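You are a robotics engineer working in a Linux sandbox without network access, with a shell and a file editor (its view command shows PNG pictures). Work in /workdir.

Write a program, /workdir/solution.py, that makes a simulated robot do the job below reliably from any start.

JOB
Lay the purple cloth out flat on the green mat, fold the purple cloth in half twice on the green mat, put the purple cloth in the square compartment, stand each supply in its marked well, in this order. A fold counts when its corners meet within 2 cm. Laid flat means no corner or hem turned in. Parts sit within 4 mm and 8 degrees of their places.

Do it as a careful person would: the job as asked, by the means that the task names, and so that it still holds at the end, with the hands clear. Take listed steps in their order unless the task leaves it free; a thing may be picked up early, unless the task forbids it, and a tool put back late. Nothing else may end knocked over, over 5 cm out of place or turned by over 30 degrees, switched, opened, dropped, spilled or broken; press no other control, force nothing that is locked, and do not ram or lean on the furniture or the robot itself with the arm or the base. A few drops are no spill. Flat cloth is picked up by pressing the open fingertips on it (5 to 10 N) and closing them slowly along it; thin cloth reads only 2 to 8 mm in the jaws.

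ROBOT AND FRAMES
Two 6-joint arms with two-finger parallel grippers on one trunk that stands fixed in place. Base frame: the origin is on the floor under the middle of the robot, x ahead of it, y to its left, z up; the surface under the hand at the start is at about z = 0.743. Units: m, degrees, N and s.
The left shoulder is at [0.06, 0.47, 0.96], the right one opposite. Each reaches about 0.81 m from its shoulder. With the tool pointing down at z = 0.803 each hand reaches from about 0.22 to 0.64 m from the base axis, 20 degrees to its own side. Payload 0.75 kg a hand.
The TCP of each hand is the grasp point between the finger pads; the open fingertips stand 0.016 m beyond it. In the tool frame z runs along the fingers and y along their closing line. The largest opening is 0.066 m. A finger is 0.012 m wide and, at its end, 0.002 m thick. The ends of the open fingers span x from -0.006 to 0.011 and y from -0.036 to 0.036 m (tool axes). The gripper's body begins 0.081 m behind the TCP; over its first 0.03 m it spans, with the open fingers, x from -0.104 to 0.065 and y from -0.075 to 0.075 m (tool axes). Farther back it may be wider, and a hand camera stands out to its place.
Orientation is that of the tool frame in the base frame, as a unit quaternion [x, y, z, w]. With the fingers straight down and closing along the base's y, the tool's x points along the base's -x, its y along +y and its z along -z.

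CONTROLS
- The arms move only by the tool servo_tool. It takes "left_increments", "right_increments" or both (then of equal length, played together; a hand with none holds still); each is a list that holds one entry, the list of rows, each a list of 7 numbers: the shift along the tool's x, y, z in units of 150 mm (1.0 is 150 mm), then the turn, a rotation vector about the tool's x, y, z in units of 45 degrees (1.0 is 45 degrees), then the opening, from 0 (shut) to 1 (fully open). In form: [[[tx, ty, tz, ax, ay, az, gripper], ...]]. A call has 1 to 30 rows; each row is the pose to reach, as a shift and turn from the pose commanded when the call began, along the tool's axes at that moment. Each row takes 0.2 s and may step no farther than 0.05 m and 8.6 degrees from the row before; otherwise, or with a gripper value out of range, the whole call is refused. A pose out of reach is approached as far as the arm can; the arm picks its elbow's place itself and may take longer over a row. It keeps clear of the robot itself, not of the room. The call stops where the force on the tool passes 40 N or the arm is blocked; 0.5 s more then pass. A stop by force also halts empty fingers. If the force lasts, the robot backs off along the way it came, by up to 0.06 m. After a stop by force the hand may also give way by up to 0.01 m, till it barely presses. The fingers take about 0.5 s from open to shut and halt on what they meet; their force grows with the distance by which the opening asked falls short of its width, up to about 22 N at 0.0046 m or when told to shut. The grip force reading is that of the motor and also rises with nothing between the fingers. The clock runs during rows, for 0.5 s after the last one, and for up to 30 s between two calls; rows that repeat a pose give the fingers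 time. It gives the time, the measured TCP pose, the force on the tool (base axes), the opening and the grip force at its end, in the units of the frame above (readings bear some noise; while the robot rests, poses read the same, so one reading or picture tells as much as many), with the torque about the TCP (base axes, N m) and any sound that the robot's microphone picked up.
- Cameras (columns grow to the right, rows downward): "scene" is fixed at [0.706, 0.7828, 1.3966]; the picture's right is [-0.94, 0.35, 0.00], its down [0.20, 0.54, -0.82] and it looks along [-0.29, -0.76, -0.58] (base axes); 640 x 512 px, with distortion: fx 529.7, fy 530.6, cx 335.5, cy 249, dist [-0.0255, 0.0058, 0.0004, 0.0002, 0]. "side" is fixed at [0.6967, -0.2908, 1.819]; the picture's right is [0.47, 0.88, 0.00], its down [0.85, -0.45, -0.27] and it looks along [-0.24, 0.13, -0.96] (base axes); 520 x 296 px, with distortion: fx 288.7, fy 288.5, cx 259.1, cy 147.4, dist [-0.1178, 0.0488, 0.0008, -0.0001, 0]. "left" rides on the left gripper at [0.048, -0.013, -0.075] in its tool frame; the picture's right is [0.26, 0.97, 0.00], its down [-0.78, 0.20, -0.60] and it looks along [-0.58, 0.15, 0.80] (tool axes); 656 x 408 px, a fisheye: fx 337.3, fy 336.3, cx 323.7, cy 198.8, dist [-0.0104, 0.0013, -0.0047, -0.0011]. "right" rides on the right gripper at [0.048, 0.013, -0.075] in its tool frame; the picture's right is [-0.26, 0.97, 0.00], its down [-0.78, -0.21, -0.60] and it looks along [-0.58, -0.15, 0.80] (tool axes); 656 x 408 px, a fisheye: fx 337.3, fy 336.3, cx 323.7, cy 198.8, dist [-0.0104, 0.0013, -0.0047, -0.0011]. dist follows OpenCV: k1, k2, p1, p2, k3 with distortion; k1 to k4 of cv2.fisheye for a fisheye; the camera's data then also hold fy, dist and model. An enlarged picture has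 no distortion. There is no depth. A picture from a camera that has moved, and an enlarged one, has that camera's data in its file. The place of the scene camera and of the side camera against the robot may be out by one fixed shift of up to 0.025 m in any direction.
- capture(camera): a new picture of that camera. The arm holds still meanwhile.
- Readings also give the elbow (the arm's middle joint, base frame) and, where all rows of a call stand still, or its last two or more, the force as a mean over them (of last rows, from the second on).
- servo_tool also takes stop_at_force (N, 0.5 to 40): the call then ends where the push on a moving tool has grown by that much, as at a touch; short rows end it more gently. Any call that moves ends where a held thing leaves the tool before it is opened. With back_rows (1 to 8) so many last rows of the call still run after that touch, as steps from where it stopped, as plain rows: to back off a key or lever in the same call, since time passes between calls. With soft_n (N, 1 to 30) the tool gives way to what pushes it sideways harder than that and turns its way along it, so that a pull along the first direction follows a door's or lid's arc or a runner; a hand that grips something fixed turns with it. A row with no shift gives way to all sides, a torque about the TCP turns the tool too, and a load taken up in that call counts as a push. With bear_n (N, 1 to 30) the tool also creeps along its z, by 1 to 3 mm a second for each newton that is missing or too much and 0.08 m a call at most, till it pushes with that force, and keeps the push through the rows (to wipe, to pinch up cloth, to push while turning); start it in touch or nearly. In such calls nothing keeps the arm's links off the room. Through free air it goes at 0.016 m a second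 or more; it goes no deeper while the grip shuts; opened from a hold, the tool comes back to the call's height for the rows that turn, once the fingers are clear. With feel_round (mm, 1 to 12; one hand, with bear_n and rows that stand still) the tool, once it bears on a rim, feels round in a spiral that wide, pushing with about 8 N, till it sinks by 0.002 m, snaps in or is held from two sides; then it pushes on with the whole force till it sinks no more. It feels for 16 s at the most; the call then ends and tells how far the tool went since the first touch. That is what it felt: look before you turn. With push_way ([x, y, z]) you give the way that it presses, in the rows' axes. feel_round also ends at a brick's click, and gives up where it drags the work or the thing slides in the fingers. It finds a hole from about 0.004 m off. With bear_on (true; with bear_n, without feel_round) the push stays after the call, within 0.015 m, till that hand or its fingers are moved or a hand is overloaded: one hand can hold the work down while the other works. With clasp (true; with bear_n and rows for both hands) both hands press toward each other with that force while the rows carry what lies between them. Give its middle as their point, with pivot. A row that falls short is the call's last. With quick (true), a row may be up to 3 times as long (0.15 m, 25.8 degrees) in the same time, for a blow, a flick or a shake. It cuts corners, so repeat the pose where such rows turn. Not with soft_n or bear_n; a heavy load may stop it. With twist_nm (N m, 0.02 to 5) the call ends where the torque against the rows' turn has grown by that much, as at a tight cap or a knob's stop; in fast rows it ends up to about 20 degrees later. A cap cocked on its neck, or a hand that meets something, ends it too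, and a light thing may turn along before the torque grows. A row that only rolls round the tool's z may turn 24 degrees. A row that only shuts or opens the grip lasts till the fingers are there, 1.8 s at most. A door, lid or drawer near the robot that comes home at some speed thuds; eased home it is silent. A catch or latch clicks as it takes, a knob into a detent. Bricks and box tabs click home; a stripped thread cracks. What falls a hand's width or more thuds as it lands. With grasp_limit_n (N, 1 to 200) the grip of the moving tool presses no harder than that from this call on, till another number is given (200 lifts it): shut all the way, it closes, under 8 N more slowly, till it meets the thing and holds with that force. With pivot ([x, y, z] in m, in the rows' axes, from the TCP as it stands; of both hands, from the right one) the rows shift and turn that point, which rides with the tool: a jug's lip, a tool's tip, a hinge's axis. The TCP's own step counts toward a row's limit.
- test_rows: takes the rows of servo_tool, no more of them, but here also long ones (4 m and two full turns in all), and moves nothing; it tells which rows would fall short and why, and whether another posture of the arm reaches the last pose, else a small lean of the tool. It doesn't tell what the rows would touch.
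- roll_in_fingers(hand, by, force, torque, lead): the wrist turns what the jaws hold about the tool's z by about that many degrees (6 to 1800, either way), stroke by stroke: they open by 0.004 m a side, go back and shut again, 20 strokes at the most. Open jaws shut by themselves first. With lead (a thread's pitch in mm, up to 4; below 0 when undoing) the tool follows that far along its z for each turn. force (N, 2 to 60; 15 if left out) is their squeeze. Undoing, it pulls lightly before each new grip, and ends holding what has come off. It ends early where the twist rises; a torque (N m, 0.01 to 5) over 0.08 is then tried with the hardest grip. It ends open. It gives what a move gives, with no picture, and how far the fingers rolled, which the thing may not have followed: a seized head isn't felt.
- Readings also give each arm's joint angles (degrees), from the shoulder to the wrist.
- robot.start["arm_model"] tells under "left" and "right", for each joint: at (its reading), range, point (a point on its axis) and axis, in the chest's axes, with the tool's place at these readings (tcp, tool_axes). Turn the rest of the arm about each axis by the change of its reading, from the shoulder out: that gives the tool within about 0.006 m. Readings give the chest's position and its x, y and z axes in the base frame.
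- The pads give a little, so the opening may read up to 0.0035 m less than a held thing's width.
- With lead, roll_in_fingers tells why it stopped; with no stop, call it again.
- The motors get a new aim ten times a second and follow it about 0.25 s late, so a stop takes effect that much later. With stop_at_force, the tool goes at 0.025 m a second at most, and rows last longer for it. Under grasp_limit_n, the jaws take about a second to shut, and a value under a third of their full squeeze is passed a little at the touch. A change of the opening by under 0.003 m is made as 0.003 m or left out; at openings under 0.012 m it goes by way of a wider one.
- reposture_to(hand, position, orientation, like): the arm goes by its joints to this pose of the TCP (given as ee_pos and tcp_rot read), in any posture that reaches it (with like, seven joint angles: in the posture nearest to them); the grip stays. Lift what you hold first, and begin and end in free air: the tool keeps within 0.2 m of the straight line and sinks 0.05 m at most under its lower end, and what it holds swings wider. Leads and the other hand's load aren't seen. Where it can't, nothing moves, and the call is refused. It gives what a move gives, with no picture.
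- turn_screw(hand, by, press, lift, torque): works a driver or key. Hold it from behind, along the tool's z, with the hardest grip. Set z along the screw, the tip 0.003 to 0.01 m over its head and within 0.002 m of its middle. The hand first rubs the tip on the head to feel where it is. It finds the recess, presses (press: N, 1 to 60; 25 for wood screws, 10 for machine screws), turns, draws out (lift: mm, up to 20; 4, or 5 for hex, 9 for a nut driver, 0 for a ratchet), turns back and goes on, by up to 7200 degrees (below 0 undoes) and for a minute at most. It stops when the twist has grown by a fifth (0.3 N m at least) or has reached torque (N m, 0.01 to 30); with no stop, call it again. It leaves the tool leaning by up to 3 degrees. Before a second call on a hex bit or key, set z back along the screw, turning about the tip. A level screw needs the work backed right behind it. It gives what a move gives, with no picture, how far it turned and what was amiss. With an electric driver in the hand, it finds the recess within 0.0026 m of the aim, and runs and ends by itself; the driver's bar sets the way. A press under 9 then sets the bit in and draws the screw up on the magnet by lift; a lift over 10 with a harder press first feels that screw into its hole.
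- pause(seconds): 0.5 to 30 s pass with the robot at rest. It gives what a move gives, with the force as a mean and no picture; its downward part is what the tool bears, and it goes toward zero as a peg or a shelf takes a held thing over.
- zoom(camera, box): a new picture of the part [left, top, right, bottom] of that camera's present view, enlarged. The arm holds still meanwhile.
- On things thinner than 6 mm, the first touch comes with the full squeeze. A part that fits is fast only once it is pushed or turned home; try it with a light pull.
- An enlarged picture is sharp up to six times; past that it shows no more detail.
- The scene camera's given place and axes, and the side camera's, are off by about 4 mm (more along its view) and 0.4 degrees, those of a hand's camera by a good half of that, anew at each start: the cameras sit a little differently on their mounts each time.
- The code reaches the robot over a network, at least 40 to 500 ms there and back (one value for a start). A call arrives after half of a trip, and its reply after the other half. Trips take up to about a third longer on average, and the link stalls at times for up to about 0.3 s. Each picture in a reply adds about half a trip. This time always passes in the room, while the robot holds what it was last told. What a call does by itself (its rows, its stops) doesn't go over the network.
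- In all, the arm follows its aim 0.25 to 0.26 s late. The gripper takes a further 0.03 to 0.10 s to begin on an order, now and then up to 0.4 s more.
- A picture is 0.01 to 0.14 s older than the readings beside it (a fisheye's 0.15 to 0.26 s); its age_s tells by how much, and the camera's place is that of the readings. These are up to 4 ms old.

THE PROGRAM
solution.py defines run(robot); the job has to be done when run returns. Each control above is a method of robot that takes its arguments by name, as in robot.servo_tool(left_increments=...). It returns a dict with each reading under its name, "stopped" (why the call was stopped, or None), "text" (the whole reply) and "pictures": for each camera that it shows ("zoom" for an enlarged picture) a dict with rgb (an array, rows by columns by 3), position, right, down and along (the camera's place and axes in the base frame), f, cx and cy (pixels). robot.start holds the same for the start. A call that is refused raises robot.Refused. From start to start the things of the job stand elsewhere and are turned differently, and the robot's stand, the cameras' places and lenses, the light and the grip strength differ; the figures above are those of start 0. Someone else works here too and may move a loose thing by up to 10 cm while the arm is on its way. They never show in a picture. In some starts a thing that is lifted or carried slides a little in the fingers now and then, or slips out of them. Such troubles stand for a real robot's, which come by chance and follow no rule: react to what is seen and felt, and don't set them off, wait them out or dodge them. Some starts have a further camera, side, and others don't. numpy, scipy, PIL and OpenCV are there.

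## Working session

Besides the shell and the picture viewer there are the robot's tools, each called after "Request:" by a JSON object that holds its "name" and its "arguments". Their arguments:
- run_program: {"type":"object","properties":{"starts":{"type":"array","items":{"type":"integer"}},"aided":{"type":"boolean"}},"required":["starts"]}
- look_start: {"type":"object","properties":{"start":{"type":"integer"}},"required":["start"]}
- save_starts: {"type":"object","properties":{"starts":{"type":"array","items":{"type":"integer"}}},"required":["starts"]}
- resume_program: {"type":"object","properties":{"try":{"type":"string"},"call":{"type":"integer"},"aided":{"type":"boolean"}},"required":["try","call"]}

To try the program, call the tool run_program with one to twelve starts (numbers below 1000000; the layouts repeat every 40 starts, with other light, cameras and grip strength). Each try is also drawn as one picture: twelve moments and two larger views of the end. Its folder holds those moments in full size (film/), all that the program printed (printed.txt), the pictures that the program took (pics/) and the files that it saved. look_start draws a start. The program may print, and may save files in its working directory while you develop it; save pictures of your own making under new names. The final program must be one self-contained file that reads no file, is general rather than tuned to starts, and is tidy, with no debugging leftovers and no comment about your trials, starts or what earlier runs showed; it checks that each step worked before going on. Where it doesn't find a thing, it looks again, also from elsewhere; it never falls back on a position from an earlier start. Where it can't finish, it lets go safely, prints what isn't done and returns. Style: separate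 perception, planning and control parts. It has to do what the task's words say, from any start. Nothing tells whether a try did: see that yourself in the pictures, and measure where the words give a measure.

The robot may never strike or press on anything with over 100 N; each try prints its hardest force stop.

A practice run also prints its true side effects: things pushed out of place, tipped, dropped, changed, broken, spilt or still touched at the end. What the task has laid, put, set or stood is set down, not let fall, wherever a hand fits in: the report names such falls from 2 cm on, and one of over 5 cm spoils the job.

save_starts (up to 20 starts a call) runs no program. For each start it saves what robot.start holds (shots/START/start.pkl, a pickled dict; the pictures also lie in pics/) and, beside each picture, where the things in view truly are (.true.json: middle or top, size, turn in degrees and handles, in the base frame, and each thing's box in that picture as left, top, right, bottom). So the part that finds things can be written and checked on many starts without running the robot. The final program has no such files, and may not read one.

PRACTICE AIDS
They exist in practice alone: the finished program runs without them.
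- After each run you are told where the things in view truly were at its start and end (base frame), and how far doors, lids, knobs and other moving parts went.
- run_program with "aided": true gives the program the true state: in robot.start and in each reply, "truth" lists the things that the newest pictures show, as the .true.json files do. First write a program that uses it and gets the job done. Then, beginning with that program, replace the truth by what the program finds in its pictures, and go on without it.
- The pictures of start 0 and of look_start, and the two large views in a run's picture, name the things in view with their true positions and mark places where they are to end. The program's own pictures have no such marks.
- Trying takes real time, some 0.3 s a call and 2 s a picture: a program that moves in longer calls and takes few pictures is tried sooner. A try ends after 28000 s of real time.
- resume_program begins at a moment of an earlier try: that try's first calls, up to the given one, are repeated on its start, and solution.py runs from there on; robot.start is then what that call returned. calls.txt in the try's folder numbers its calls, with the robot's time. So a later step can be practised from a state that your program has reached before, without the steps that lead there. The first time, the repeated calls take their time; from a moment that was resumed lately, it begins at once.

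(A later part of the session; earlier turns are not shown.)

```bash
cd /workdir/dev; diff old/src_run055/75_cloth_moves.py src/75_cloth_moves.py; diff old/src_run055/77_cloth_steps.py src/77_cloth_steps.py; diff old/src_run055/50_cloth_plan.py src/50_cloth_plan.py; echo ======; diff old/src_run052/75_cloth_moves.py old/src_run055/75_cloth_moves.py;  diff old/src_run052/50_cloth_plan.py old/src_run055/50_cloth_plan.py; diff old/src_run052/77_cloth_steps.py old/src_run055/77_cloth_steps.py
```

```text
10,14c10,13
< PINCH_OPENING = {1: 0.046, 2: 0.058}
< PINCH_FORCE = {1: 8.0, 2: 15.0}
< RUCK_OPENINGS = (0.065, 0.044)
< RUCK_FORCE = 13.0
< RUCK_LIFT = 0.007
---
> PINCH_OPENING = {1: 0.046, 2: 0.065}
> PINCH_FORCE = {1: 8.0, 2: 12.0}
> RIDGE_OPENING = 0.032
> RIDGE_LIFT = 0.005
166a166,172
> def tug_free(rig, hand, mat):
>     """Draw held cloth that has caught on the mat low over the mat's edge, then trail it back."""
>     beyond = [PLATFORM_FRONT + 0.03 if mat[0] > 0.45 else 0.74, mat[1] + 0.15 * SIDE[hand], MAT_Z + 0.04]
>     travel(rig, [{hand: rig.arms[hand].reaching(np.array(beyond))}], pace=0.015)
>     trail(rig, hand, mat)
> 
> 
247,254d252
< def ruck_up(rig, hold):
<     """Push a low arch into both layers and open the fingers over it, so that a pinch then takes them deep."""
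<     touch(rig, hold, RUCK_FORCE)
<     rig.grip(hold, np.linspace(*RUCK_OPENINGS, 6)[1:])
<     rises = {h: np.pad(UP * RUCK_LIFT, (0, 3)) - rig.give(h, RUCK_FORCE) for h in hold}
<     rig.work({h: [0.6 * rise] + [rise] * 4 for h, rise in rises.items()}, [RUCK_OPENINGS[1]] * 3 + [PINCH_OPENING[2]])
< 
< 
259a258,269
> 
> 
> def pinch_layers(rig, hold, force):
>     """Pinch up the folded cloth. The left hand, by its open edges, presses only until a ridge has begun.
> 
>     So the lower layer is free to rise all the way inside the upper one.
>     """
>     touch(rig, hold, force)
>     rig.grip(hold, np.linspace(rig.opening["left"], RIDGE_OPENING, 9)[1:])
>     rig.settle({"left": shifted(rig.tips("left"), UP * RIDGE_LIFT)}, 0.002, 2)
>     closing = list(np.linspace(RIDGE_OPENING, 0.0, 10)[1:])
>     rig.push({h: np.zeros((len(closing) + 4, 3)) for h in hold}, {"left": [RIDGE_OPENING] * 3 + closing, "right": closing})
87c87
<     last, misses, mat = Move("trail", 0.0, False), 0, bench.mat
---
>     last, misses, caught, mat = Move("trail", 0.0, False), 0, False, bench.mat
92a93,97
>             hold = caught and lift_by_pinch(rig, hauling_hold(rig.arms, shape, bench))
>             if hold:
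>                 tug_free(rig, *hold, mat)
>                 last, misses, caught = Move("trail", shape.area, False), 0, False
>                 continue
100a106
>             caught = bool(rig.state["stopped"]) and any(holding(rig, [h]) for h in HANDS)
108a115,116
>     if not hold:
>         raise Setback("the cloth is out of reach")
123c131
<     opening = RUCK_OPENINGS[0] if fold.layers > 1 else PINCH_OPENING[1]
---
>     opening, take = PINCH_OPENING[fold.layers], pinch_layers if fold.layers > 1 else pinch
127,129c135
<             if fold.layers > 1:
<                 ruck_up(rig, hold)
<             pinch(rig, hold, PINCH_FORCE[fold.layers] + 2 * attempt)
---
>             take(rig, hold, PINCH_FORCE[fold.layers] + 2 * attempt)
158c164,165
<     fold_in_half(rig, flat, mat, strip_centre(rig.arms, mat), FIRST_FOLD)
---
>     centre = strip_centre(rig.arms, mat)
>     fold_in_half(rig, flat, mat, centre, FIRST_FOLD)
159a167,169
>     if is_folded(shape, 2, slack) and not facing_hold(rig.arms, *crease_ends(shape, 2), SECOND_FOLD.insets):
>         slide(rig, shape, centre, wrap(-skew_of(shape.quadrangle()), 90.0))
>         shape = survey(rig, mat)
293c293
<     """The hold inside the ends of a line on the mat, with the jaws closing across it, as upright as can be."""
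---
>     """The hold inside the ends of a line on the mat, with the jaws closing across it, as upright as can be; or None."""
300c300
<     raise Setback("the cloth is out of reach")
---
>     return None
305,306c305,306
<     def margin(centre):
<         near, far = (pose(centre + [x, 0.0, 0.0], tool_axes(0.0, tilt)) for x, tilt in ((-0.074, 24.0), (0.069, 2.0)))
---
>     def margin(centre, tilts):
>         near, far = (pose(centre + [x, 0.0, 0.0], tool_axes(0.0, tilt)) for x, tilt in zip((-0.066, 0.069), tilts))
310c310,311
<     return max((mat + [x, y, 0.0] for x in np.arange(-0.10, 0.05, 0.01) for y in np.arange(-0.04, 0.041, 0.01)), key=margin)
---
>     return max((mat + [x, y, 0.0] for x in np.arange(-0.11, 0.05, 0.01) for y in np.arange(-0.04, 0.041, 0.005)),
>                key=lambda centre: margin(centre, (24.0, 4.0)))
======
6,7c6,7
< GATHERED_GAP = {1: 0.008, 4: 0.016}
< CLOSING_SHIFT = {1: 0.003, 4: -0.004}
---
> PIN_FORCE = 18.0
> GATHERED_GAP = {1: 0.008, 4: 0.012}
11c11
< PINCH_FORCE = 7.5
---
> PINCH_FORCE = {1: 8.0, 2: 15.0}
13c13
< RUCK_FORCE = 11.0
---
> RUCK_FORCE = 13.0
76c76
<     touch(rig, {h: poses[0] for h, poses in courses.items()}, PRESS_FORCE)
---
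>     touch(rig, {h: poses[0] for h, poses in courses.items()}, PIN_FORCE if layers > 1 else PRESS_FORCE)
79,81c79,84
<     shifts = {h: nip.way * CLOSING_SHIFT[layers] + UP * min(heights[h] + 0.001 - rig.place(h)[2], 0.0) for h, nip in nips.items()}
<     rig.work({h: [np.pad(shift, (0, 3)) - rig.give(h, PRESS_FORCE * ease) for ease in (0.3, 0.5, 0.5, 0.7)]
<               for h, shift in shifts.items()}, [widths[-1], 0.0])
---
>     if layers > 1:
>         rig.grip(nips, [0.0, 0.0])
>     else:
>         shifts = {h: nip.way * 0.003 + UP * min(heights[h] + 0.001 - rig.place(h)[2], 0.0) for h, nip in nips.items()}
>         rig.work({h: [np.pad(shift, (0, 3)) - rig.give(h, PRESS_FORCE * ease) for ease in (0.3, 0.5, 0.5, 0.7)]
>                   for h, shift in shifts.items()}, [widths[-1], 0.0])
250d252
<     lags(rig, hold, " rucked")  #D
257c259
<     rig.work({h: [-rig.give(h, force * ease) for ease in (0.2, 0.4, 0.6, 0.8)] for h in hold}, 0.0)
---
>     rig.work({h: [-rig.give(h, force * ease) for ease in (0.2, 0.4, 0.5, 0.6)] for h in hold}, 0.0)
266,269c268,274
< def hang_and_lay(rig, hold, flap, centre, mat):
<     """Lift the cloth by the ends of its new crease until the halves hang together, and draw it onto the mat."""
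<     way, drop, swing = heading(0.0), CLOTH_SIDE / 2 - flap + 0.006, wrap(90 - bearing(line_of(hold)))
<     crease = centre + way * (CLOTH_SIDE / 4 - flap)
---
> def hang_and_lay(rig, hold, flap, centre, mat, roll):
>     """Lift the cloth by the ends of its new crease until the halves hang together, and draw it onto the mat.
> 
>     Gives the hold in which the hands end.
>     """
>     drop, swing = CLOTH_SIDE / 2 - flap + 0.006, wrap(90 - bearing(line_of(hold)))
>     crease = centre + heading(0.0) * (CLOTH_SIDE / 4 - flap)
276c281
<     course = [rolled(rig.arms, placed(hold, place, swing), -18.0) for place in way_over_edge(crease, drop, mat)]
---
>     course = [rolled(rig.arms, placed(hold, place, swing), roll) for place in way_over_edge(crease, drop, mat)]
279,282c284,291
<     leaving = ((0.012, 0.002, 0.0), (0.02, 0.006, 0.002), (0.028, 0.012, 0.008), (0.034, 0.02, 0.02), (0.034, 0.03, 0.05))
<     holds = [reachable(rig.arms, {h: shifted(t, UP * (up + width / 2 * abs(t[2, 1])) + way * out) for h, t in course[-1].items()})
<              for width, out, up in leaving]
<     rig.follow({h: [step[h] for step in holds] for h in hold}, [width for width, _, _ in leaving])
---
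>     return course[-1]
> 
> 
> def leave_crease(rig, hold, steps):
>     """Let go of a crease by steps of (opening, shift away from the robot, rise), and park the hands."""
>     holds = [reachable(rig.arms, {h: shifted(t, [out, 0.0, up + width / 2 * abs(t[2, 1])]) for h, t in hold.items()})
>              for width, out, up in steps]
>     rig.follow({h: [step[h] for step in holds] for h in hold}, [width for width, _, _ in steps])
286c295
< def drag_into(rig, hold, compartment, flap):
---
> def drag_into(rig, hold, compartment):
289,291c298,300
<     wall, end = (compartment[:3, 3] + way * reach for reach in (-COMPARTMENT_HALF, COMPARTMENT_HALF - flap - 0.016))
<     places = [at_height(wall - way * 0.03, RIM_Z + 0.016), at_height(wall + way * 0.03, RIM_Z + 0.016),
<               end - way * 0.06 + UP * 0.016, end + UP * 0.01]
---
>     wall, end = (compartment[:3, 3] + way * reach for reach in (-COMPARTMENT_HALF, COMPARTMENT_HALF - CREASE_BITE - 0.012))
>     places = [at_height(wall - way * 0.03, RIM_Z + 0.018), at_height(wall + way * 0.03, RIM_Z + 0.018),
>               end - way * 0.06 + UP * 0.016, end + UP * 0.008]
295,297c304,305
<     release(rig, holds[-1], {"right": way}, 0.02)
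<     closeup(rig, compartment[:3, 3], "rel", 0.08)  #D
<     sweep(rig, [(end + way * flap + UP * 0.003, -way, flap + 0.03)], beyond=-0.008)
---
>     release(rig, holds[-1], {"right": way}, 0.024)
>     park(rig, ["right"])
19,20d18
< RIDGE = {1: 0.016, 2: 0.028}
< PINCH_INSETS = {1: (0.017, 0.017), 2: (0.02, 0.015)}
22d19
< OUTLINE_EXCESS = 0.003
24c21,29
< CORNER_LIMIT = 0.017
---
> CORNER_LIMIT = 0.018
> 
> # A fold: the layers pinched up, each hand's distance from its end of the crease, the height of the ridge in the jaws,
> # the hands' roll as they lay it down, and their steps of letting go. The first crease is stroked flat; the second
> # one is left turned up a little, so that a finger can later sweep it up without shifting the layers.
> Fold = collections.namedtuple("Fold", "layers insets ridge roll leaving")
> FIRST_FOLD = Fold(1, (0.017, 0.017), 0.016, -18.0, ((0.012, 0.002, 0.0), (0.02, 0.006, 0.002), (0.028, 0.012, 0.008),
>                                                     (0.034, 0.02, 0.02), (0.034, 0.03, 0.05)))
> SECOND_FOLD = Fold(2, (0.02, 0.015), 0.028, 0.0, [(width, 0.0, 0.0) for width in np.linspace(0.008, 0.044, 6)])
89c94
<     roll = turn(np.cross(nip.way, UP) * step / max(opening, 0.01))
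---
>     roll = turn(np.cross(nip.way, UP) * step / max(opening, 0.01, 7 * step))
241c246
<     """How far apart the corners of the twice folded cloth lie. The top one is seen; the outline tells of the others."""
---
>     """How far apart the corners of the twice folded cloth lie: the top one, and those that stick out under it."""
243,246c248,253
<     edges = corners[[3, 1]] - corners[0]
<     lag = unit(edges) @ (top - corners[0])
<     hidden = 2 * (length(edges) - OUTLINE_EXCESS) - CLOTH_SIDE - lag
<     return length(np.maximum(lag, hidden)) if match > LEAST_MATCH and is_folded(shape, 4, 0.008) else np.inf
---
>     if match < LEAST_MATCH or not is_folded(shape, 4, 0.01):
>         return np.inf
>     ways = unit(corners[[3, 1]] - corners[0])
>     tips = [shape.outline[(shape.outline @ (ways[k] + 0.45 * ways[1 - k])).argmin()] for k in (0, 1)]
>     points = np.array(tips + [top, top + 0.004 * ways[0]])
>     return length(points[:, None] - points).max()
121c121
< def fold_in_half(rig, shape, mat, centre, layers):
---
> def fold_in_half(rig, shape, mat, centre, fold):
123c123
<     opening = RUCK_OPENINGS[0] if layers > 1 else PINCH_OPENING[1]
---
>     opening = RUCK_OPENINGS[0] if fold.layers > 1 else PINCH_OPENING[1]
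125c125
<         hold = aimed_hold(rig, shape, crease_ends(shape, layers), np.add(PINCH_INSETS[layers], 0.002 * attempt), opening)
---
>         hold = aimed_hold(rig, shape, crease_ends(shape, fold.layers), np.add(fold.insets, 0.002 * attempt), opening)
127,128c127
<             if layers > 1:
<                 lags(rig, hold, " before")  #D
---
>             if fold.layers > 1:
130,131c129,130
<             pinch(rig, hold, PINCH_FORCE + 2 * attempt)
<             lags(rig, hold, " shut%d" % layers); layers > 1 and peek(rig, "s")  #D
---
>             pinch(rig, hold, PINCH_FORCE[fold.layers] + 2 * attempt)
>             lags(rig, hold, " shut%d" % fold.layers); fold.layers > 1 and peek(rig, "s")  #D
133,134c132,133
<                 hang_and_lay(rig, widened(hold, 0.0025), RIDGE[layers], centre + UP * (0.004 + 0.003 * layers), mat)
<                 return
---
>                 hold = hang_and_lay(rig, widened(hold, 0.0025), fold.ridge, centre + UP * 0.0065, mat, fold.roll)
>                 return leave_crease(rig, hold, fold.leaving)
150c149
<         place = at_height(top + 0.034 * unit(shape.centre - top), z + 0.003)
---
>         place = at_height(top + 0.04 * unit(shape.centre - top), z + 0.003)
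152c151
<         if tips is not None and lift_by_pinch(rig, {"right": tips}, 0.036, 5.0):
---
>         if tips is not None and lift_by_pinch(rig, {"right": tips}, 0.04, 6.0):
159c158
<     fold_in_half(rig, flat, mat, strip_centre(rig.arms, mat), 1)
---
>     fold_in_half(rig, flat, mat, strip_centre(rig.arms, mat), FIRST_FOLD)
164c163
<     fold_in_half(rig, shape, mat, np.array([max(0.37, mat[0] - 0.10), mat[1] - 0.09, MAT_Z]), 2)
---
>     fold_in_half(rig, shape, mat, np.array([max(0.37, mat[0] - 0.10), mat[1] - 0.09, MAT_Z]), SECOND_FOLD)
191c190
<         stacked(rig, "slid", heading(-90.0))  #D
---
>         stacked(rig, "slid", heading(-90.0)); say("RES top", mm(SPY.truth["purple cloth"]["top_z"] - MAT_Z))  #D
196c195
<             drag_into(rig, hold, compartment, 0.023)
---
>             drag_into(rig, hold, compartment)
```

```bash
cd /workdir/dev; cat res.sh; ./res.sh 052 "RES +(seen|evened|slid |dragged|box|released|nipped|fold1)" 170 | head -120
```

```text
#!/bin/bash
# res.sh RUN REGEX [width]
for d in $(ls -d /workdir/runs/$1_start* | sort -V); do grep -E "$2" $d/log.txt | sed -E "s/^\[#([0-9]+) [^]]*\] (RES )?/${d##*start}:\1 /; s/, /,/g; s/ +/ /g"; done | cut -c1-${3:-170}
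360:33 nipped [('l',1.5,22,0)]
360:50 nipped [('r',1.9,22,0)]
360:65 nipped [('l',2.3,22,0),('r',2.3,22,5)]
360:84 nipped [('l',1.5,22,0),('r',2.3,29,32)]
360:119 nipped [('l',2.3,22,32),('r',1.5,22,2)]
360:153 nipped [('l',1.9,22,0),('r',1.9,22,0)]
360:208 fold1 [338,169,332,167] [[6,5,2,1],[3,1,4,3]]
360:209 released [[1,-4,4,1],[5,-11,20,1]]
360:242 seen 24 [14,-1] 0.97 [177,170,168,179] [[14,9,8,4],[3,2,3,2]]
360:243 evened 22 [[6,10,8],[-9,-6,1],[-6,-8,1],[10,4,1]]
361:34 nipped [('l',1.7,22,0)]
361:52 nipped [('l',2.0,26,20),('r',1.5,26,0)]
361:115 fold1 [340,169,337,168] [[1,3,3,2],[2,2,2,2]]
361:116 released [[-1,2,4,1],[0,5,9,1]]
361:144 seen 21 [20,5] 0.98 [171,165,169,185] [[19,1,3,3],[6,3,2,4]]
361:145 evened 36 [[0,3,6],[-18,-16,1],[11,5,5],[8,7,3]]
361:154 slid -91 [-8. -2. 14.] [-3,6,3] 0.1
361:158 slid 36 [[0,3,7],[-18,-16,1],[10,6,5],[7,8,3]]
361:167 nipped [('r',8.1,31,0)]
361:169 dragged 29 [[9,4,11],[-11,-16,15],[2,5,6],[-1,5,5]]
361:181 box -1
361:181 seen 26 [25,6] 0.99 [175,165,167,179] [[5,6,7,15],[2,3,2,7]]
361:182 evened 29 [[10,4,10],[-11,-15,12],[2,5,6],[-1,6,5]]
361:222 nipped [('r',2.2,22,0)]
361:240 nipped [('l',2.2,22,0),('r',2.2,22,0)]
361:263 nipped [('l',1.8,22,0),('r',2.1,22,0)]
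362:35 nipped [('l',1.9,22,0)]
362:51 nipped [('r',1.9,22,0)]
362:65 nipped [('l',2.2,22,0)]
362:78 nipped [('r',2.2,22,0)]
362:92 nipped [('r',0.0,22,0)]
362:109 nipped [('l',2.5,30,2),('r',2.2,30,16)]
362:129 nipped [('l',1.5,29,35),('r',8.4,22,0)]
362:148 nipped [('l',1.5,22,0)]
362:164 nipped [('l',1.9,23,0),('r',2.5,23,0)]
362:187 nipped [('l',2.2,22,2),('r',2.8,22,13)]
362:210 nipped [('l',1.5,22,0),('r',1.5,22,0)]
362:229 nipped [('l',1.9,29,42),('r',2.5,22,0)]
364:34 nipped [('l',3.2,22,0)]
364:52 nipped [('l',1.9,29,35),('r',1.9,22,26)]
364:89 nipped [('l',1.9,22,30),('r',1.7,22,0)]
364:108 nipped [('l',2.1,22,21),('r',2.3,22,5)]
364:123 nipped [('l',1.9,22,0),('r',1.7,22,0)]
364:163 fold1 [339,169,340,169] [[5,5,3,3],[2,3,2,2]]
364:164 released [[-1,8,9,1],[1,1,9,1]]
364:199 seen 14 [13,0] 0.97 [170,168,172,177] [[13,4,5,3],[2,2,2,2]]
364:200 evened 22 [[4,4,12],[-11,-8,2],[1,0,3],[6,5,1]]
364:209 slid -90 [-11. -4. 14.] [-4,6,3] 0.2
364:213 slid 22 [[5,4,12],[-11,-8,2],[1,0,3],[6,5,1]]
364:222 nipped [('r',8.0,31,0)]
364:224 dragged 26 [[14,4,13],[-9,-7,6],[-2,0,7],[-2,2,3]]
364:236 box -2
364:236 seen 21 [20,2] 0.98 [172,168,165,178] [[5,4,4,11],[3,3,3,2]]
364:237 evened 26 [[13,4,13],[-9,-7,6],[-3,0,7],[-2,2,3]]
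364:240 seen 21 [20,2] 0.97 [172,168,165,178] [[5,4,4,11],[3,3,3,2]]
364:241 evened 26 [[13,4,13],[-9,-7,6],[-3,0,7],[-2,2,3]]
364:268 nipped [('l',3.2,22,22),('r',2.1,22,19)]
365:33 nipped [('l',2.0,22,0)]
365:51 nipped [('l',2.4,22,7),('r',2.2,22,18)]
365:70 nipped [('l',1.8,22,4),('r',2.2,23,22)]
365:115 fold1 [339,169,342,170] [[4,5,2,2],[3,2,2,2]]
365:116 released [[0,10,5,1],[-3,3,6,1]]
365:144 seen 1000 [30,7] 0.97 [175,164,168,201] [[30,3,7,5],[12,3,2,15]]
365:145 evened 49 [[6,5,6],[-27,-19,1],[7,4,3],[13,9,1]]
365:175 nipped [('r',2.0,22,0)]
365:189 nipped [('r',1.5,22,0)]
365:203 nipped [('r',0.0,22,0)]
365:221 nipped [('l',2.2,30,2),('r',2.4,30,0)]
365:241 nipped [('l',2.4,26,24),('r',1.8,22,12)]
366:35 nipped [('l',0.0,22,0)]
366:53 nipped [('l',2.7,30,0)]
366:73 nipped [('l',1.4,23,26),('r',2.9,22,0)]
366:91 nipped [('l',2.0,22,0),('r',2.3,22,0)]
366:109 nipped [('l',2.2,22,3),('r',1.6,22,0)]
366:136 nipped [('l',2.0,22,0),('r',2.0,22,0)]
366:194 fold1 [340,170,339,168] [[3,3,3,2],[2,3,2,2]]
366:195 released [[2,-3,3,1],[6,-14,23,2]]
366:224 seen 24 [13,0] 0.98 [178,158,172,178] [[13,4,5,3],[3,2,3,2]]
366:225 evened 20 [[2,6,8],[4,4,1],[-10,-10,5],[5,1,1]]
366:233 slid -92 [-8. -3. 10.] [-3,3,2] 0.1
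366:237 slid 21 [[3,6,7],[4,4,1],[-10,-10,5],[5,1,1]]
366:245 nipped [('r',7.4,31,0)]
366:247 dragged 30 [[9,7,9],[9,5,3],[-13,-10,19],[-5,-1,3]]
366:259 box -1
366:259 seen 32 [24,2] 0.98 [179,164,166,182] [[3,7,4,19],[2,5,5,3]]
366:260 evened 29 [[9,7,9],[9,5,3],[-13,-10,17],[-5,-1,3]]
366:285 nipped [('r',2.9,22,0)]
367:35 nipped [('l',2.3,22,0)]
367:55 nipped [('r',1.7,22,0)]
367:73 nipped [('l',2.0,22,20),('r',2.0,22,5)]
367:93 nipped [('l',1.7,22,0),('r',1.7,22,0)]
367:140 fold1 [341,171,339,159] [[4,5,3,2],[2,2,2,3]]
367:141 released [[2,5,11,1],[-3,1,3,1]]
367:172 seen 12 [2,1] 0.98 [174,167,169,171] [[3,8,4,3],[2,2,3,2]]
367:173 evened 16 [[2,4,13],[-2,4,1],[-2,-7,2],[3,0,1]]
367:182 slid -88 [-7. -3. 12.] [-4,4,3] 0.5
367:186 slid 17 [[2,4,13],[-3,4,1],[-2,-8,2],[3,0,1]]
367:198 nipped [('r',7.6,31,0)]
367:200 dragged 23 [[13,4,16],[-4,4,5],[-5,-6,5],[-5,-1,3]]
367:212 box -11
367:212 seen 21 [20,2] 0.98 [172,169,165,176] [[3,8,7,4],[2,5,2,2]]
367:213 evened 28 [[18,2,16],[-2,3,6],[-8,-5,5],[-7,1,3]]
367:216 seen 21 [20,2] 0.98 [173,170,164,176] [[3,8,6,5],[2,5,2,2]]
367:217 evened 28 [[18,2,16],[-2,3,6],[-8,-5,5],[-7,1,3]]
367:272 nipped [('r',0.0,22,0)]
369:34 nipped [('l',2.3,22,0)]
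369:55 nipped [('l',2.0,29,34),('r',2.3,22,7)]
369:79 nipped [('l',2.0,22,26),('r',1.6,22,0)]
369:117 fold1 [341,165,331,170] [[7,10,2,2],[4,3,3,2]]
369:118 released [[18,-4,3,1],[-4,-8,9,10]]
369:148 seen 16 [-1,15] 0.98 [180,167,171,170] [[13,7,10,10],[2,3,4,3]]
369:149 evened 19 [[-3,-5,9],[4,11,1],[-3,-6,1],[2,0,1]]
369:157 slid -83 [-6. -2. 10.] [-1,4,3] 0.1
369:161 slid 19 [[-3,-5,10],[5,10,1],[-4,-6,1],[1,-1,1]]
369:168 nipped [('r',7.0,31,0)]
369:170 dragged 24 [[14,2,9],[2,10,3],[-7,-8,5],[-8,-6,3]]
369:181 box -8
369:181 seen 31 [28,7] 0.98 [178,164,164,178] [[3,6,10,14],[2,4,4,3]]
369:182 evened 35 [[21,4,9],[3,9,3],[-11,-7,5],[-12,-5,3]]
369:221 nipped [('r',1.6,22,0)]
```

```bash
cd /workdir/dev; grep -n "def stacked" -A22 common.py harness.py; ./res.sh 055 "RES +(seen|evened|dragged|box|released|nipped)" 150 | head -120
```

```text
common.py:17:def stacked(rig, tag, way, held=False):
common.py-18-    rig.robot.capture(camera=rig.fixed[-1]); cs = true_corners(); A = np.array([way, np.cross(UP, way), UP]).T
common.py-19-    if spread_of(cs) > 200:
common.py-20-        o = VARIANT["order"]
common.py-21-        say("RES", tag[:8], [mm(np.append(((cs[a] - cs[b]) @ A)[:2], (cs[[a, b], 2] - MAT_Z))) for a, b in ((o[0], o[1]), (o[3], o[2]))])
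common.py-22-    else: say("RES", tag[:8], spread_of(cs), mm((cs[VARIANT["order"]] - at_height(cs.mean(0), MAT_Z)) @ A))
common.py-23-    return spread_of(cs)
common.py-24-def ordered():
common.py-25-    cs = true_corners(); d = cs - cs.mean(0)
common.py-26-    return cs[[int((d[:, 0] * sx + d[:, 1] * sy).argmax()) for sx, sy in ((-1, 1), (-1, -1), (1, -1), (1, 1))]]
common.py-27-def note_flat():
common.py-28-    "order: top to bottom of the final stack"
common.py-29-    cs = true_corners(); d = cs - cs.mean(0); k = lambda sx, sy: int((d[:, 0] * sx + d[:, 1] * sy).argmax())
common.py-30-    VARIANT["order"] = [k(-1, -1), k(1, -1), k(1, 1), k(-1, 1)]
common.py-31-def gathered(rig, hold, tag, layers):
common.py-32-    if layers == 1: return say("RES pinch", layers, tag, [round(rig.gap(h) * 1000, 1) for h in hold])
common.py-33-    keep(rig.look("left"), "pinchleft")
common.py-34-    line = unit(line_of(hold)); cs = (true_corners()[VARIANT["order"]] - middle_of(hold)) @ np.array([np.cross(line, UP), line, UP]).T
common.py-35-    say("RES pinch", layers, tag, [round(rig.gap(h) * 1000, 1) for h in hold], mm(cs[:, :2]))
common.py-36-def old_flat(d, mat):
common.py-37-    import glob
common.py-38-    n = int(sorted(glob.glob(d + "/d_*_flat.png"))[0].split("/")[-1][2:5]); vs = []
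common.py-39-    for f in sorted(glob.glob(d + "/v/*.pkl")):
400:34 nipped [('l',0.0,22,0)]
400:51 nipped [('l',0.0,30,0)]
400:68 nipped [('l',3.1,38,0)]
400:87 nipped [('l',1.9,29,39),('r',1.8,22,0)]
400:104 nipped [('l',2.6,22,0),('r',1.9,22,0)]
400:121 nipped [('r',1.9,22,0)]
400:139 nipped [('l',3.1,22,1),('r',2.1,22,14)]
400:158 nipped [('l',2.3,22,0),('r',1.5,29,36)]
400:181 nipped [('l',2.4,22,0),('r',1.8,22,16)]
400:225 released [[1,-4,6,1],[1,-10,26,2]]
400:241 nipped [('l',2.4,22,2),('r',2.7,22,0)]
400:258 nipped [('l',2.2,22,0),('r',1.9,22,0)]
400:273 nipped [('r',1.9,22,0)]
400:292 nipped [('l',2.4,22,0),('r',1.8,22,15)]
400:309 nipped [('l',2.3,22,0),('r',2.4,22,0)]
400:328 nipped [('r',1.9,22,0)]
400:342 nipped [('l',0.0,22,23),('r',1.2,26,37)]
400:356 nipped [('l',0.0,30,30),('r',2.7,32,26)]
400:371 nipped [('r',1.6,22,0)]
400:387 nipped [('l',2.1,22,0),('r',2.0,22,0)]
401:34 nipped [('l',1.8,22,0)]
401:51 nipped [('l',2.2,22,18)]
401:68 nipped [('l',2.2,22,0)]
401:85 nipped [('r',2.2,22,0)]
401:102 nipped [('l',1.8,22,0),('r',2.2,22,9)]
401:124 nipped [('l',2.2,22,0),('r',2.2,23,22)]
401:182 released [[0,6,7,1],[-4,11,12,10]]
401:212 seen 25 [10,13] 0.97 [181,166,163,172] [[15,5,7,4],[3,4,2,3]]
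401:213 evened 26 [[-1,-5,12],[-11,-8,1],[4,3,2],[8,10,4]]
401:244 nipped [('l',1.8,22,8),('r',1.8,22,0)]
401:264 nipped [('l',2.2,22,31),('r',1.8,22,0)]
401:321 nipped [('l',1.8,22,0),('r',1.8,22,0)]
401:360 released [[5,-13,1,1],[-4,-10,8,1]]
401:376 nipped [('l',2.9,22,0),('r',2.2,22,0)]
401:396 nipped [('l',2.5,22,0),('r',2.2,22,0)]
401:416 nipped [('l',2.2,22,0),('r',2.2,22,0)]
401:435 nipped [('l',2.5,22,0),('r',2.5,22,0)]
401:453 nipped [('l',2.5,22,4),('r',3.2,22,8)]
401:468 nipped [('r',1.8,22,0)]
403:33 nipped [('l',2.0,22,0)]
403:49 nipped [('r',1.7,22,0)]
403:66 nipped [('l',2.0,22,0),('r',2.0,22,6)]
403:84 nipped [('l',1.7,22,0),('r',2.2,26,36)]
403:104 nipped [('l',1.7,22,12),('r',1.7,22,7)]
403:151 released [[13,16,18,4],[0,2,2,1]]
403:177 seen 25 [5,8] 0.95 [179,162,166,174] [[12,2,1,7],[4,7,3,3]]
403:178 evened 29 [[7,-13,19],[-15,-3,3],[4,6,5],[5,9,3]]
403:202 nipped [('r',2.2,22,0)]
403:215 nipped [('r',2.2,22,0)]
403:229 nipped [('r',2.2,22,0)]
403:244 nipped [('r',2.5,22,0)]
403:257 nipped [('r',0.0,22,0)]
403:270 nipped [('r',2.5,30,0)]
403:284 nipped [('r',2.8,22,0)]
403:301 nipped [('l',2.2,22,8),('r',1.1,22,3)]
403:318 nipped [('l',2.5,22,0),('r',1.7,22,0)]
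403:336 nipped [('l',2.2,22,0),('r',1.7,22,0)]
403:353 nipped [('l',0.8,29,38),('r',2.0,22,0)]
403:395 nipped [('l',2.2,22,26),('r',2.0,22,16)]
405:36 nipped [('l',1.8,22,0)]
405:55 nipped [('l',1.8,22,7),('r',2.3,22,0)]
405:71 nipped [('l',2.1,22,23),('r',0.0,22,0)]
405:86 nipped [('l',2.2,39,36),('r',2.3,30,0)]
405:158 released [[-3,-5,9,8],[2,-7,17,1]]
405:181 seen 5 [1,3] 0.92 [170,170,170,171] [[2,2,4,3],[2,2,2,2]]
405:182 evened 49 [[-15,6,7],[-8,2,8],[-7,2,1],[31,-11,1]]
405:206 nipped [('r',3.6,31,0)]
405:208 dragged 16 [[-1,4,17],[2,0,15],[-1,-1,5],[-1,-4,3]]
405:213 box -13
405:213 seen 8 [3,3] 0.94 [170,172,166,169] [[4,4,3,2],[2,2,2,2]]
405:214 evened 16 [[-1,4,17],[2,0,15],[-1,-1,5],[-1,-4,3]]
406:33 nipped [('l',2.6,22,0)]
406:52 nipped [('l',1.7,22,29),('r',2.0,22,0)]
406:71 nipped [('l',2.3,23,18),('r',2.6,22,0)]
406:116 nipped [('l',0.0,22,23),('r',2.0,22,16)]
406:157 nipped [('l',1.7,30,10),('r',2.3,35,12)]
408:36 nipped [('l',2.2,22,1)]
408:55 nipped [('l',2.2,22,24),('r',1.9,22,9)]
408:101 released [[-3,6,3,1],[1,3,5,1]]
408:125 seen 27 [6,10] 0.98 [179,161,166,179] [[13,4,6,3],[3,4,2,3]]
408:126 evened 30 [[-5,-4,5],[-12,-10,1],[6,4,6],[11,9,1]]
408:152 nipped [('r',1.9,22,0)]
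408:166 nipped [('l',2.4,22,0),('r',2.4,22,2)]
408:182 nipped [('r',1.9,22,0)]
408:198 nipped [('l',1.9,22,13),('r',1.9,22,7)]
408:214 nipped [('l',1.9,22,0),('r',1.9,23,19)]
408:246 nipped [('l',0.0,22,28),('r',2.4,22,18)]
408:261 nipped [('l',2.4,30,19),('r',1.9,30,24)]
408:277 nipped [('l',1.9,22,0),('r',1.9,22,0)]
408:309 nipped [('l',1.7,22,0),('r',1.9,22,0)]
408:372 nipped [('l',1.9,22,0),('r',0.0,22,0)]
408:387 nipped [('l',2.4,30,0),('r',2.2,30,0)]
408:411 nipped [('l',0.0,22,0),('r',1.9,22,0)]
408:426 nipped [('l',2.4,30,0),('r',1.9,30,0)]
408:481 nipped [('l',1.9,22,0),('r',1.9,22,0)]
410:34 nipped [('l',1.5,22,0)]
410:54 nipped [('l',1.8,22,18),('r',0.0,22,0)]
410:71 nipped [('l',2.4,30,29),('r',2.7,30,0)]
410:89 nipped [('l',1.8,22,0),('r',2.1,26,31)]
410:142 released [[1,12,16,1],[-1,4,4,4]]
410:169 seen 29 [0,12] 0.96 [178,170,164,172] [[13,4,5,2],[2,2,2,4]]
410:170 evened 26 [[-3,-5,18],[-12,-4,1],[4,1,1],[11,9,1]]
410:197 nipped [('r',2.1,22,0)]
410:210 nipped [('r',2.1,22,0)]
410:226 nipped [('l',1.8,22,16),('r',2.1,22,11)]
410:246 nipped [('l',1.8,22,0),('r',2.1,26,18)]
410:264 nipped [('l',2.1,22,0),('r',1.5,22,0)]
410:280 nipped [('l',2.4,22,16),('r',2.1,22,12)]
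410:320 nipped [('l',1.8,22,0),('r',1.8,22,0)]
410:373 released [[4,-4,3,1],[0,-5,4,1]]
410:405 seen 32 [13,0] 0.96 [175,163,166,180] [[14,4,12,5],[5,3,5,2]]
410:406 evened 35 [[0,5,6],[2,5,1],[-14,-16,3],[12,6,1]]
411:35 nipped [('l',2.2,22,0)]
411:53 nipped [('l',1.9,26,36),('r',2.5,22,0)]
411:70 nipped [('l',0.0,22,0),('r',2.2,26,36)]
411:85 nipped [('l',2.5,30,0),('r',2.2,39,24)]
411:129 released [[3,9,17,1],[-1,3,8,7]]
411:159 seen 19 [15,1] 0.98 [176,178,166,181] [[7,11,3,1],[3,9,2,3]]
411:160 evened 27 [[2,5,18],[-18,0,1],[7,-4,2],[9,-2,1]]
411:185 nipped [('r',1.9,22,0)]
```

```bash
cd /workdir/dev; ./res.sh 055 "RES +(seen|evened|dragged|released|shut2)" 150 | tail -n +18; echo; ./res.sh 057 "RES +(seen|evened|dragged|released|shut2)" 150; for r in 053 054 056; do ./res.sh $r "RES +(seen|evened|dragged|released|shut2|slid [0-9]+ \[\[)" 150; done
```

```text
408:101 released [[-3,6,3,1],[1,3,5,1]]
408:117 shut2 [4.6,4.3] z [6,1] along [-139,-146,137,138] lat [80,77,85,85] up [-1,-2,-2,1]
408:125 seen 27 [6,10] 0.98 [179,161,166,179] [[13,4,6,3],[3,4,2,3]]
408:126 evened 30 [[-5,-4,5],[-12,-10,1],[6,4,6],[11,9,1]]
410:142 released [[1,12,16,1],[-1,4,4,4]]
410:161 shut2 [3.6,3.3] z [5,2] along [-133,-147,137,140] lat [81,80,83,84] up [13,-2,1,1]
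410:169 seen 29 [0,12] 0.96 [178,170,164,172] [[13,4,5,2],[2,2,2,4]]
410:170 evened 26 [[-3,-5,18],[-12,-4,1],[4,1,1],[11,9,1]]
410:373 released [[4,-4,3,1],[0,-5,4,1]]
410:395 shut2 [3.3,3.9] z [6,3] along [-142,-141,149,135] lat [79,80,76,80] up [-1,-3,-3,0]
410:405 seen 32 [13,0] 0.96 [175,163,166,180] [[14,4,12,5],[5,3,5,2]]
410:406 evened 35 [[0,5,6],[2,5,1],[-14,-16,3],[12,6,1]]
411:129 released [[3,9,17,1],[-1,3,8,7]]
411:149 shut2 [3.7,3.4] z [9,2] along [-135,-143,135,137] lat [85,88,87,88] up [12,-4,3,4]
411:159 seen 19 [15,1] 0.98 [176,178,166,181] [[7,11,3,1],[3,9,2,3]]
411:160 evened 27 [[2,5,18],[-18,0,1],[7,-4,2],[9,-2,1]]
411:278 released [[-5,11,7,1],[19,8,1,1]]
411:296 shut2 [8.7,3.1] z [7,4] along [-140,-151,141,144] lat [77,72,80,67] up [3,-4,-4,-3]
411:306 seen 1000 [15,38] 0.52 [207,232,207,232] [[65,63,45,6],[61,43,25,42]]
411:307 evened 123 [[35,56,4],[-32,-46,4],[-26,-51,-2],[24,42,3]]
411:486 released [[1,2,17,1],[-1,-3,4,1]]
413:102 released [[-2,6,3,1],[0,4,12,1]]
413:121 shut2 [3.6,4.0] z [6,3] along [-135,-145,139,140] lat [91,88,84,86] up [-1,-3,-3,9]
413:131 seen 17 [11,3] 0.97 [171,165,166,171] [[10,4,5,4],[2,2,3,2]]
413:132 evened 23 [[-1,2,5],[-12,-5,1],[5,-2,3],[8,4,1]]
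413:157 dragged 21 [[10,1,9],[-11,-4,7],[1,0,5],[1,4,3]]
413:163 seen 23 [22,6] 0.98 [172,157,162,182] [[6,5,4,9],[3,5,2,2]]
413:164 evened 21 [[9,1,9],[-10,-5,7],[1,0,5],[0,4,3]]
416:196 released [[1,-3,6,4],[-2,-6,8,1]]
416:213 shut2 [4.0,3.4] z [6,2] along [-140,-137,145,139] lat [84,86,78,80] up [2,0,-3,4]
416:221 seen 30 [15,2] 0.98 [176,163,168,179] [[14,5,4,5],[5,2,2,2]]
416:222 evened 25 [[2,7,7],[3,6,5],[-12,-14,2],[7,2,1]]
417:128 released [[-2,6,8,6],[0,1,15,1]]
417:149 shut2 [4.0,4.0] z [4,2] along [-131,-140,139,139] lat [92,88,82,82] up [5,0,-2,11]
417:157 seen 28 [20,15] 0.98 [184,166,169,180] [[24,0,5,6],[11,3,4,12]]
417:158 evened 47 [[3,8,9],[-15,-11,7],[-7,-17,1],[19,20,1]]
417:318 released [[2,-6,20,7],[5,-6,11,5]]
417:336 shut2 [4.0,2.5] z [5,2] along [-137,-132,148,138] lat [80,80,72,70] up [17,4,3,9]
417:344 seen 15 [1,8] 0.96 [178,161,163,173] [[11,1,2,6],[3,2,2,3]]
417:345 evened 35 [[-8,-5,24],[-4,-7,9],[-4,3,1],[15,8,1]]
417:368 dragged 28 [[0,-6,28],[4,-6,15],[-1,5,5],[-2,6,3]]
417:373 seen 11 [5,7] 0.95 [176,165,163,164] [[7,14,5,1],[4,6,3,2]]
417:374 evened 27 [[2,-5,27],[5,-6,16],[-3,5,5],[-3,6,3]]
419:136 released [[-2,3,8,1],[-6,1,8,1]]
419:157 shut2 [10.7,3.3] z [6,1] along [-141,-143,141,142] lat [87,86,80,84] up [3,-3,-3,5]
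419:165 seen 19 [13,1] 0.97 [170,169,172,182] [[11,3,5,4],[2,2,2,2]]
419:166 evened 31 [[-5,2,8],[-16,-7,1],[8,-1,1],[13,5,2]]
419:292 released [[-3,-2,5,1],[-9,4,9,9]]
419:310 shut2 [4.1,4.1] z [7,1] along [-142,-140,132,135] lat [87,86,80,91] up [1,-3,5,4]
419:320 seen 6 [-2,3] 0.96 [166,172,172,172] [[2,4,6,4],[2,2,3,3]]
419:321 evened 23 [[-8,1,4],[-4,2,1],[-1,-8,1],[14,5,4]]
419:344 dragged 23 [[1,-2,20],[2,0,18],[-2,-9,19],[-1,10,6]]
419:349 seen 20 [19,13] 0.98 [173,166,162,171] [[5,6,2,6],[3,3,3,3]]
419:350 evened 22 [[12,1,12],[-2,-1,18],[-6,-9,17],[-4,10,6]]

367:197 released [[1,-1,2,1],[-2,-6,10,1]]
367:212 shut2 [3.6,3.0] z [11,1] along [-139,-139,153,139] lat [87,87,69,76] up [-3,-5,-5,5]
367:221 seen 1000 [27,12] 0.89 [177,166,169,190] [[26,2,7,4],[11,3,2,7]]
367:222 evened 37 [[4,9,7],[3,5,1],[-17,-19,3],[9,6,1]]
403:128 released [[0,9,10,1],[-2,4,3,1]]
403:140 shut2 [4.2,3.4] z [19,2] along [-137,-151,138,140] lat [77,74,80,82] up [-1,-10,-10,-8]
403:151 seen 1000 [23,20] 0.96 [189,157,164,195] [[30,3,3,6],[11,3,2,15]]
403:152 evened 45 [[3,-1,15],[-22,-18,1],[8,7,8],[11,12,4]]
405:145 released [[3,14,16,2],[9,9,2,2]]
405:249 released [[-12,-16,6,1],[7,-17,17,5]]
405:261 shut2 [4.2,3.2] z [8,2] along [-142,-128,154,126] lat [86,72,71,70] up [0,-4,-1,14]
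406:135 released [[-1,-4,3,1],[2,-1,17,1]]
406:146 shut2 [4.1,3.2] z [6,2] along [-142,-140,145,140] lat [86,84,76,76] up [-1,-3,-3,16]
406:155 seen 5 [3,2] 0.97 [176,168,170,170] [[7,7,4,3],[4,3,2,2]]
406:156 evened 21 [[-1,6,5],[1,3,4],[-7,-12,5],[7,3,1]]
406:179 dragged 21 [[8,6,9],[1,3,8],[-6,-10,14],[-3,2,3]]
406:185 seen 29 [21,0] 0.96 [173,166,163,174] [[2,1,6,11],[2,2,3,4]]
406:186 evened 25 [[12,6,10],[-1,2,8],[-7,-10,14],[-5,1,3]]
408:135 released [[-1,6,11,1],[-1,-3,14,1]]
408:154 shut2 [3.8,4.8] z [12,1] along [-140,-153,141,136] lat [77,73,79,81] up [4,-6,-6,7]
408:167 seen 1000 [31,11] 0.97 [182,161,163,198] [[31,3,4,4],[16,3,2,12]]
408:168 evened 52 [[4,3,12],[-23,-24,1],[6,8,6],[13,13,3]]
410:249 released [[-1,6,7,1],[-2,5,9,6]]
411:120 released [[-2,6,3,1],[2,6,5,6]]
411:132 shut2 [9.0,3.4] z [8,2] along [-143,-151,146,149] lat [77,75,74,73] up [-2,-4,0,1]
411:141 seen 1000 [19,-1] 0.98 [211,192,162,187] [[22,35,1,6],[25,16,3,3]]
411:142 evened 105 [[26,47,3],[-29,-38,-10],[-20,-46,-17],[23,38,5]]
411:231 released [[-16,11,1,3],[2,5,11,1]]
411:245 shut2 [9.0,3.1] z [19,2] along [-130,-144,150,153] lat [91,75,62,58] up [-10,-8,-10,2]
411:256 seen 1000 [4,0] 0.98 [208,212,169,168] [[8,50,5,9],[36,28,3,4]]
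411:257 evened 101 [[20,46,1],[-23,-45,-3],[-10,-21,0],[14,20,1]]
413:134 released [[-1,2,4,1],[2,4,4,1]]
413:147 shut2 [3.6,4.3] z [11,2] along [-141,-152,140,143] lat [80,74,82,81] up [-2,-6,-6,-3]
413:156 seen 20 [11,4] 0.97 [172,165,167,178] [[11,4,6,3],[3,3,2,3]]
413:157 evened 30 [[-3,-1,9],[-16,-9,1],[9,4,8],[10,6,1]]
413:194 dragged 22 [[8,4,11],[-12,-5,4],[8,3,9],[-4,0,3]]
413:200 seen 25 [19,2] 0.98 [174,164,159,176] [[6,8,4,11],[3,4,2,2]]
413:201 evened 22 [[6,3,10],[-11,-7,3],[7,4,8],[-2,0,3]]
417:268 released [[-1,-8,7,6],[1,-5,3,1]]
417:281 shut2 [4.5,3.5] z [16,2] along [-140,-135,152,141] lat [87,86,70,74] up [-3,-4,-8,-7]
419:113 released [[1,7,10,1],[-2,4,2,1]]
419:126 shut2 [4.1,3.3] z [11,2] along [-137,-152,139,140] lat [87,84,83,86] up [4,-5,-5,-4]
419:135 seen 1000 [30,2] 0.96 [187,178,168,196] [[26,13,5,2],[7,12,3,13]]
419:136 evened 39 [[5,15,4],[-25,-10,1],[6,-5,1],[13,1,1]]
```

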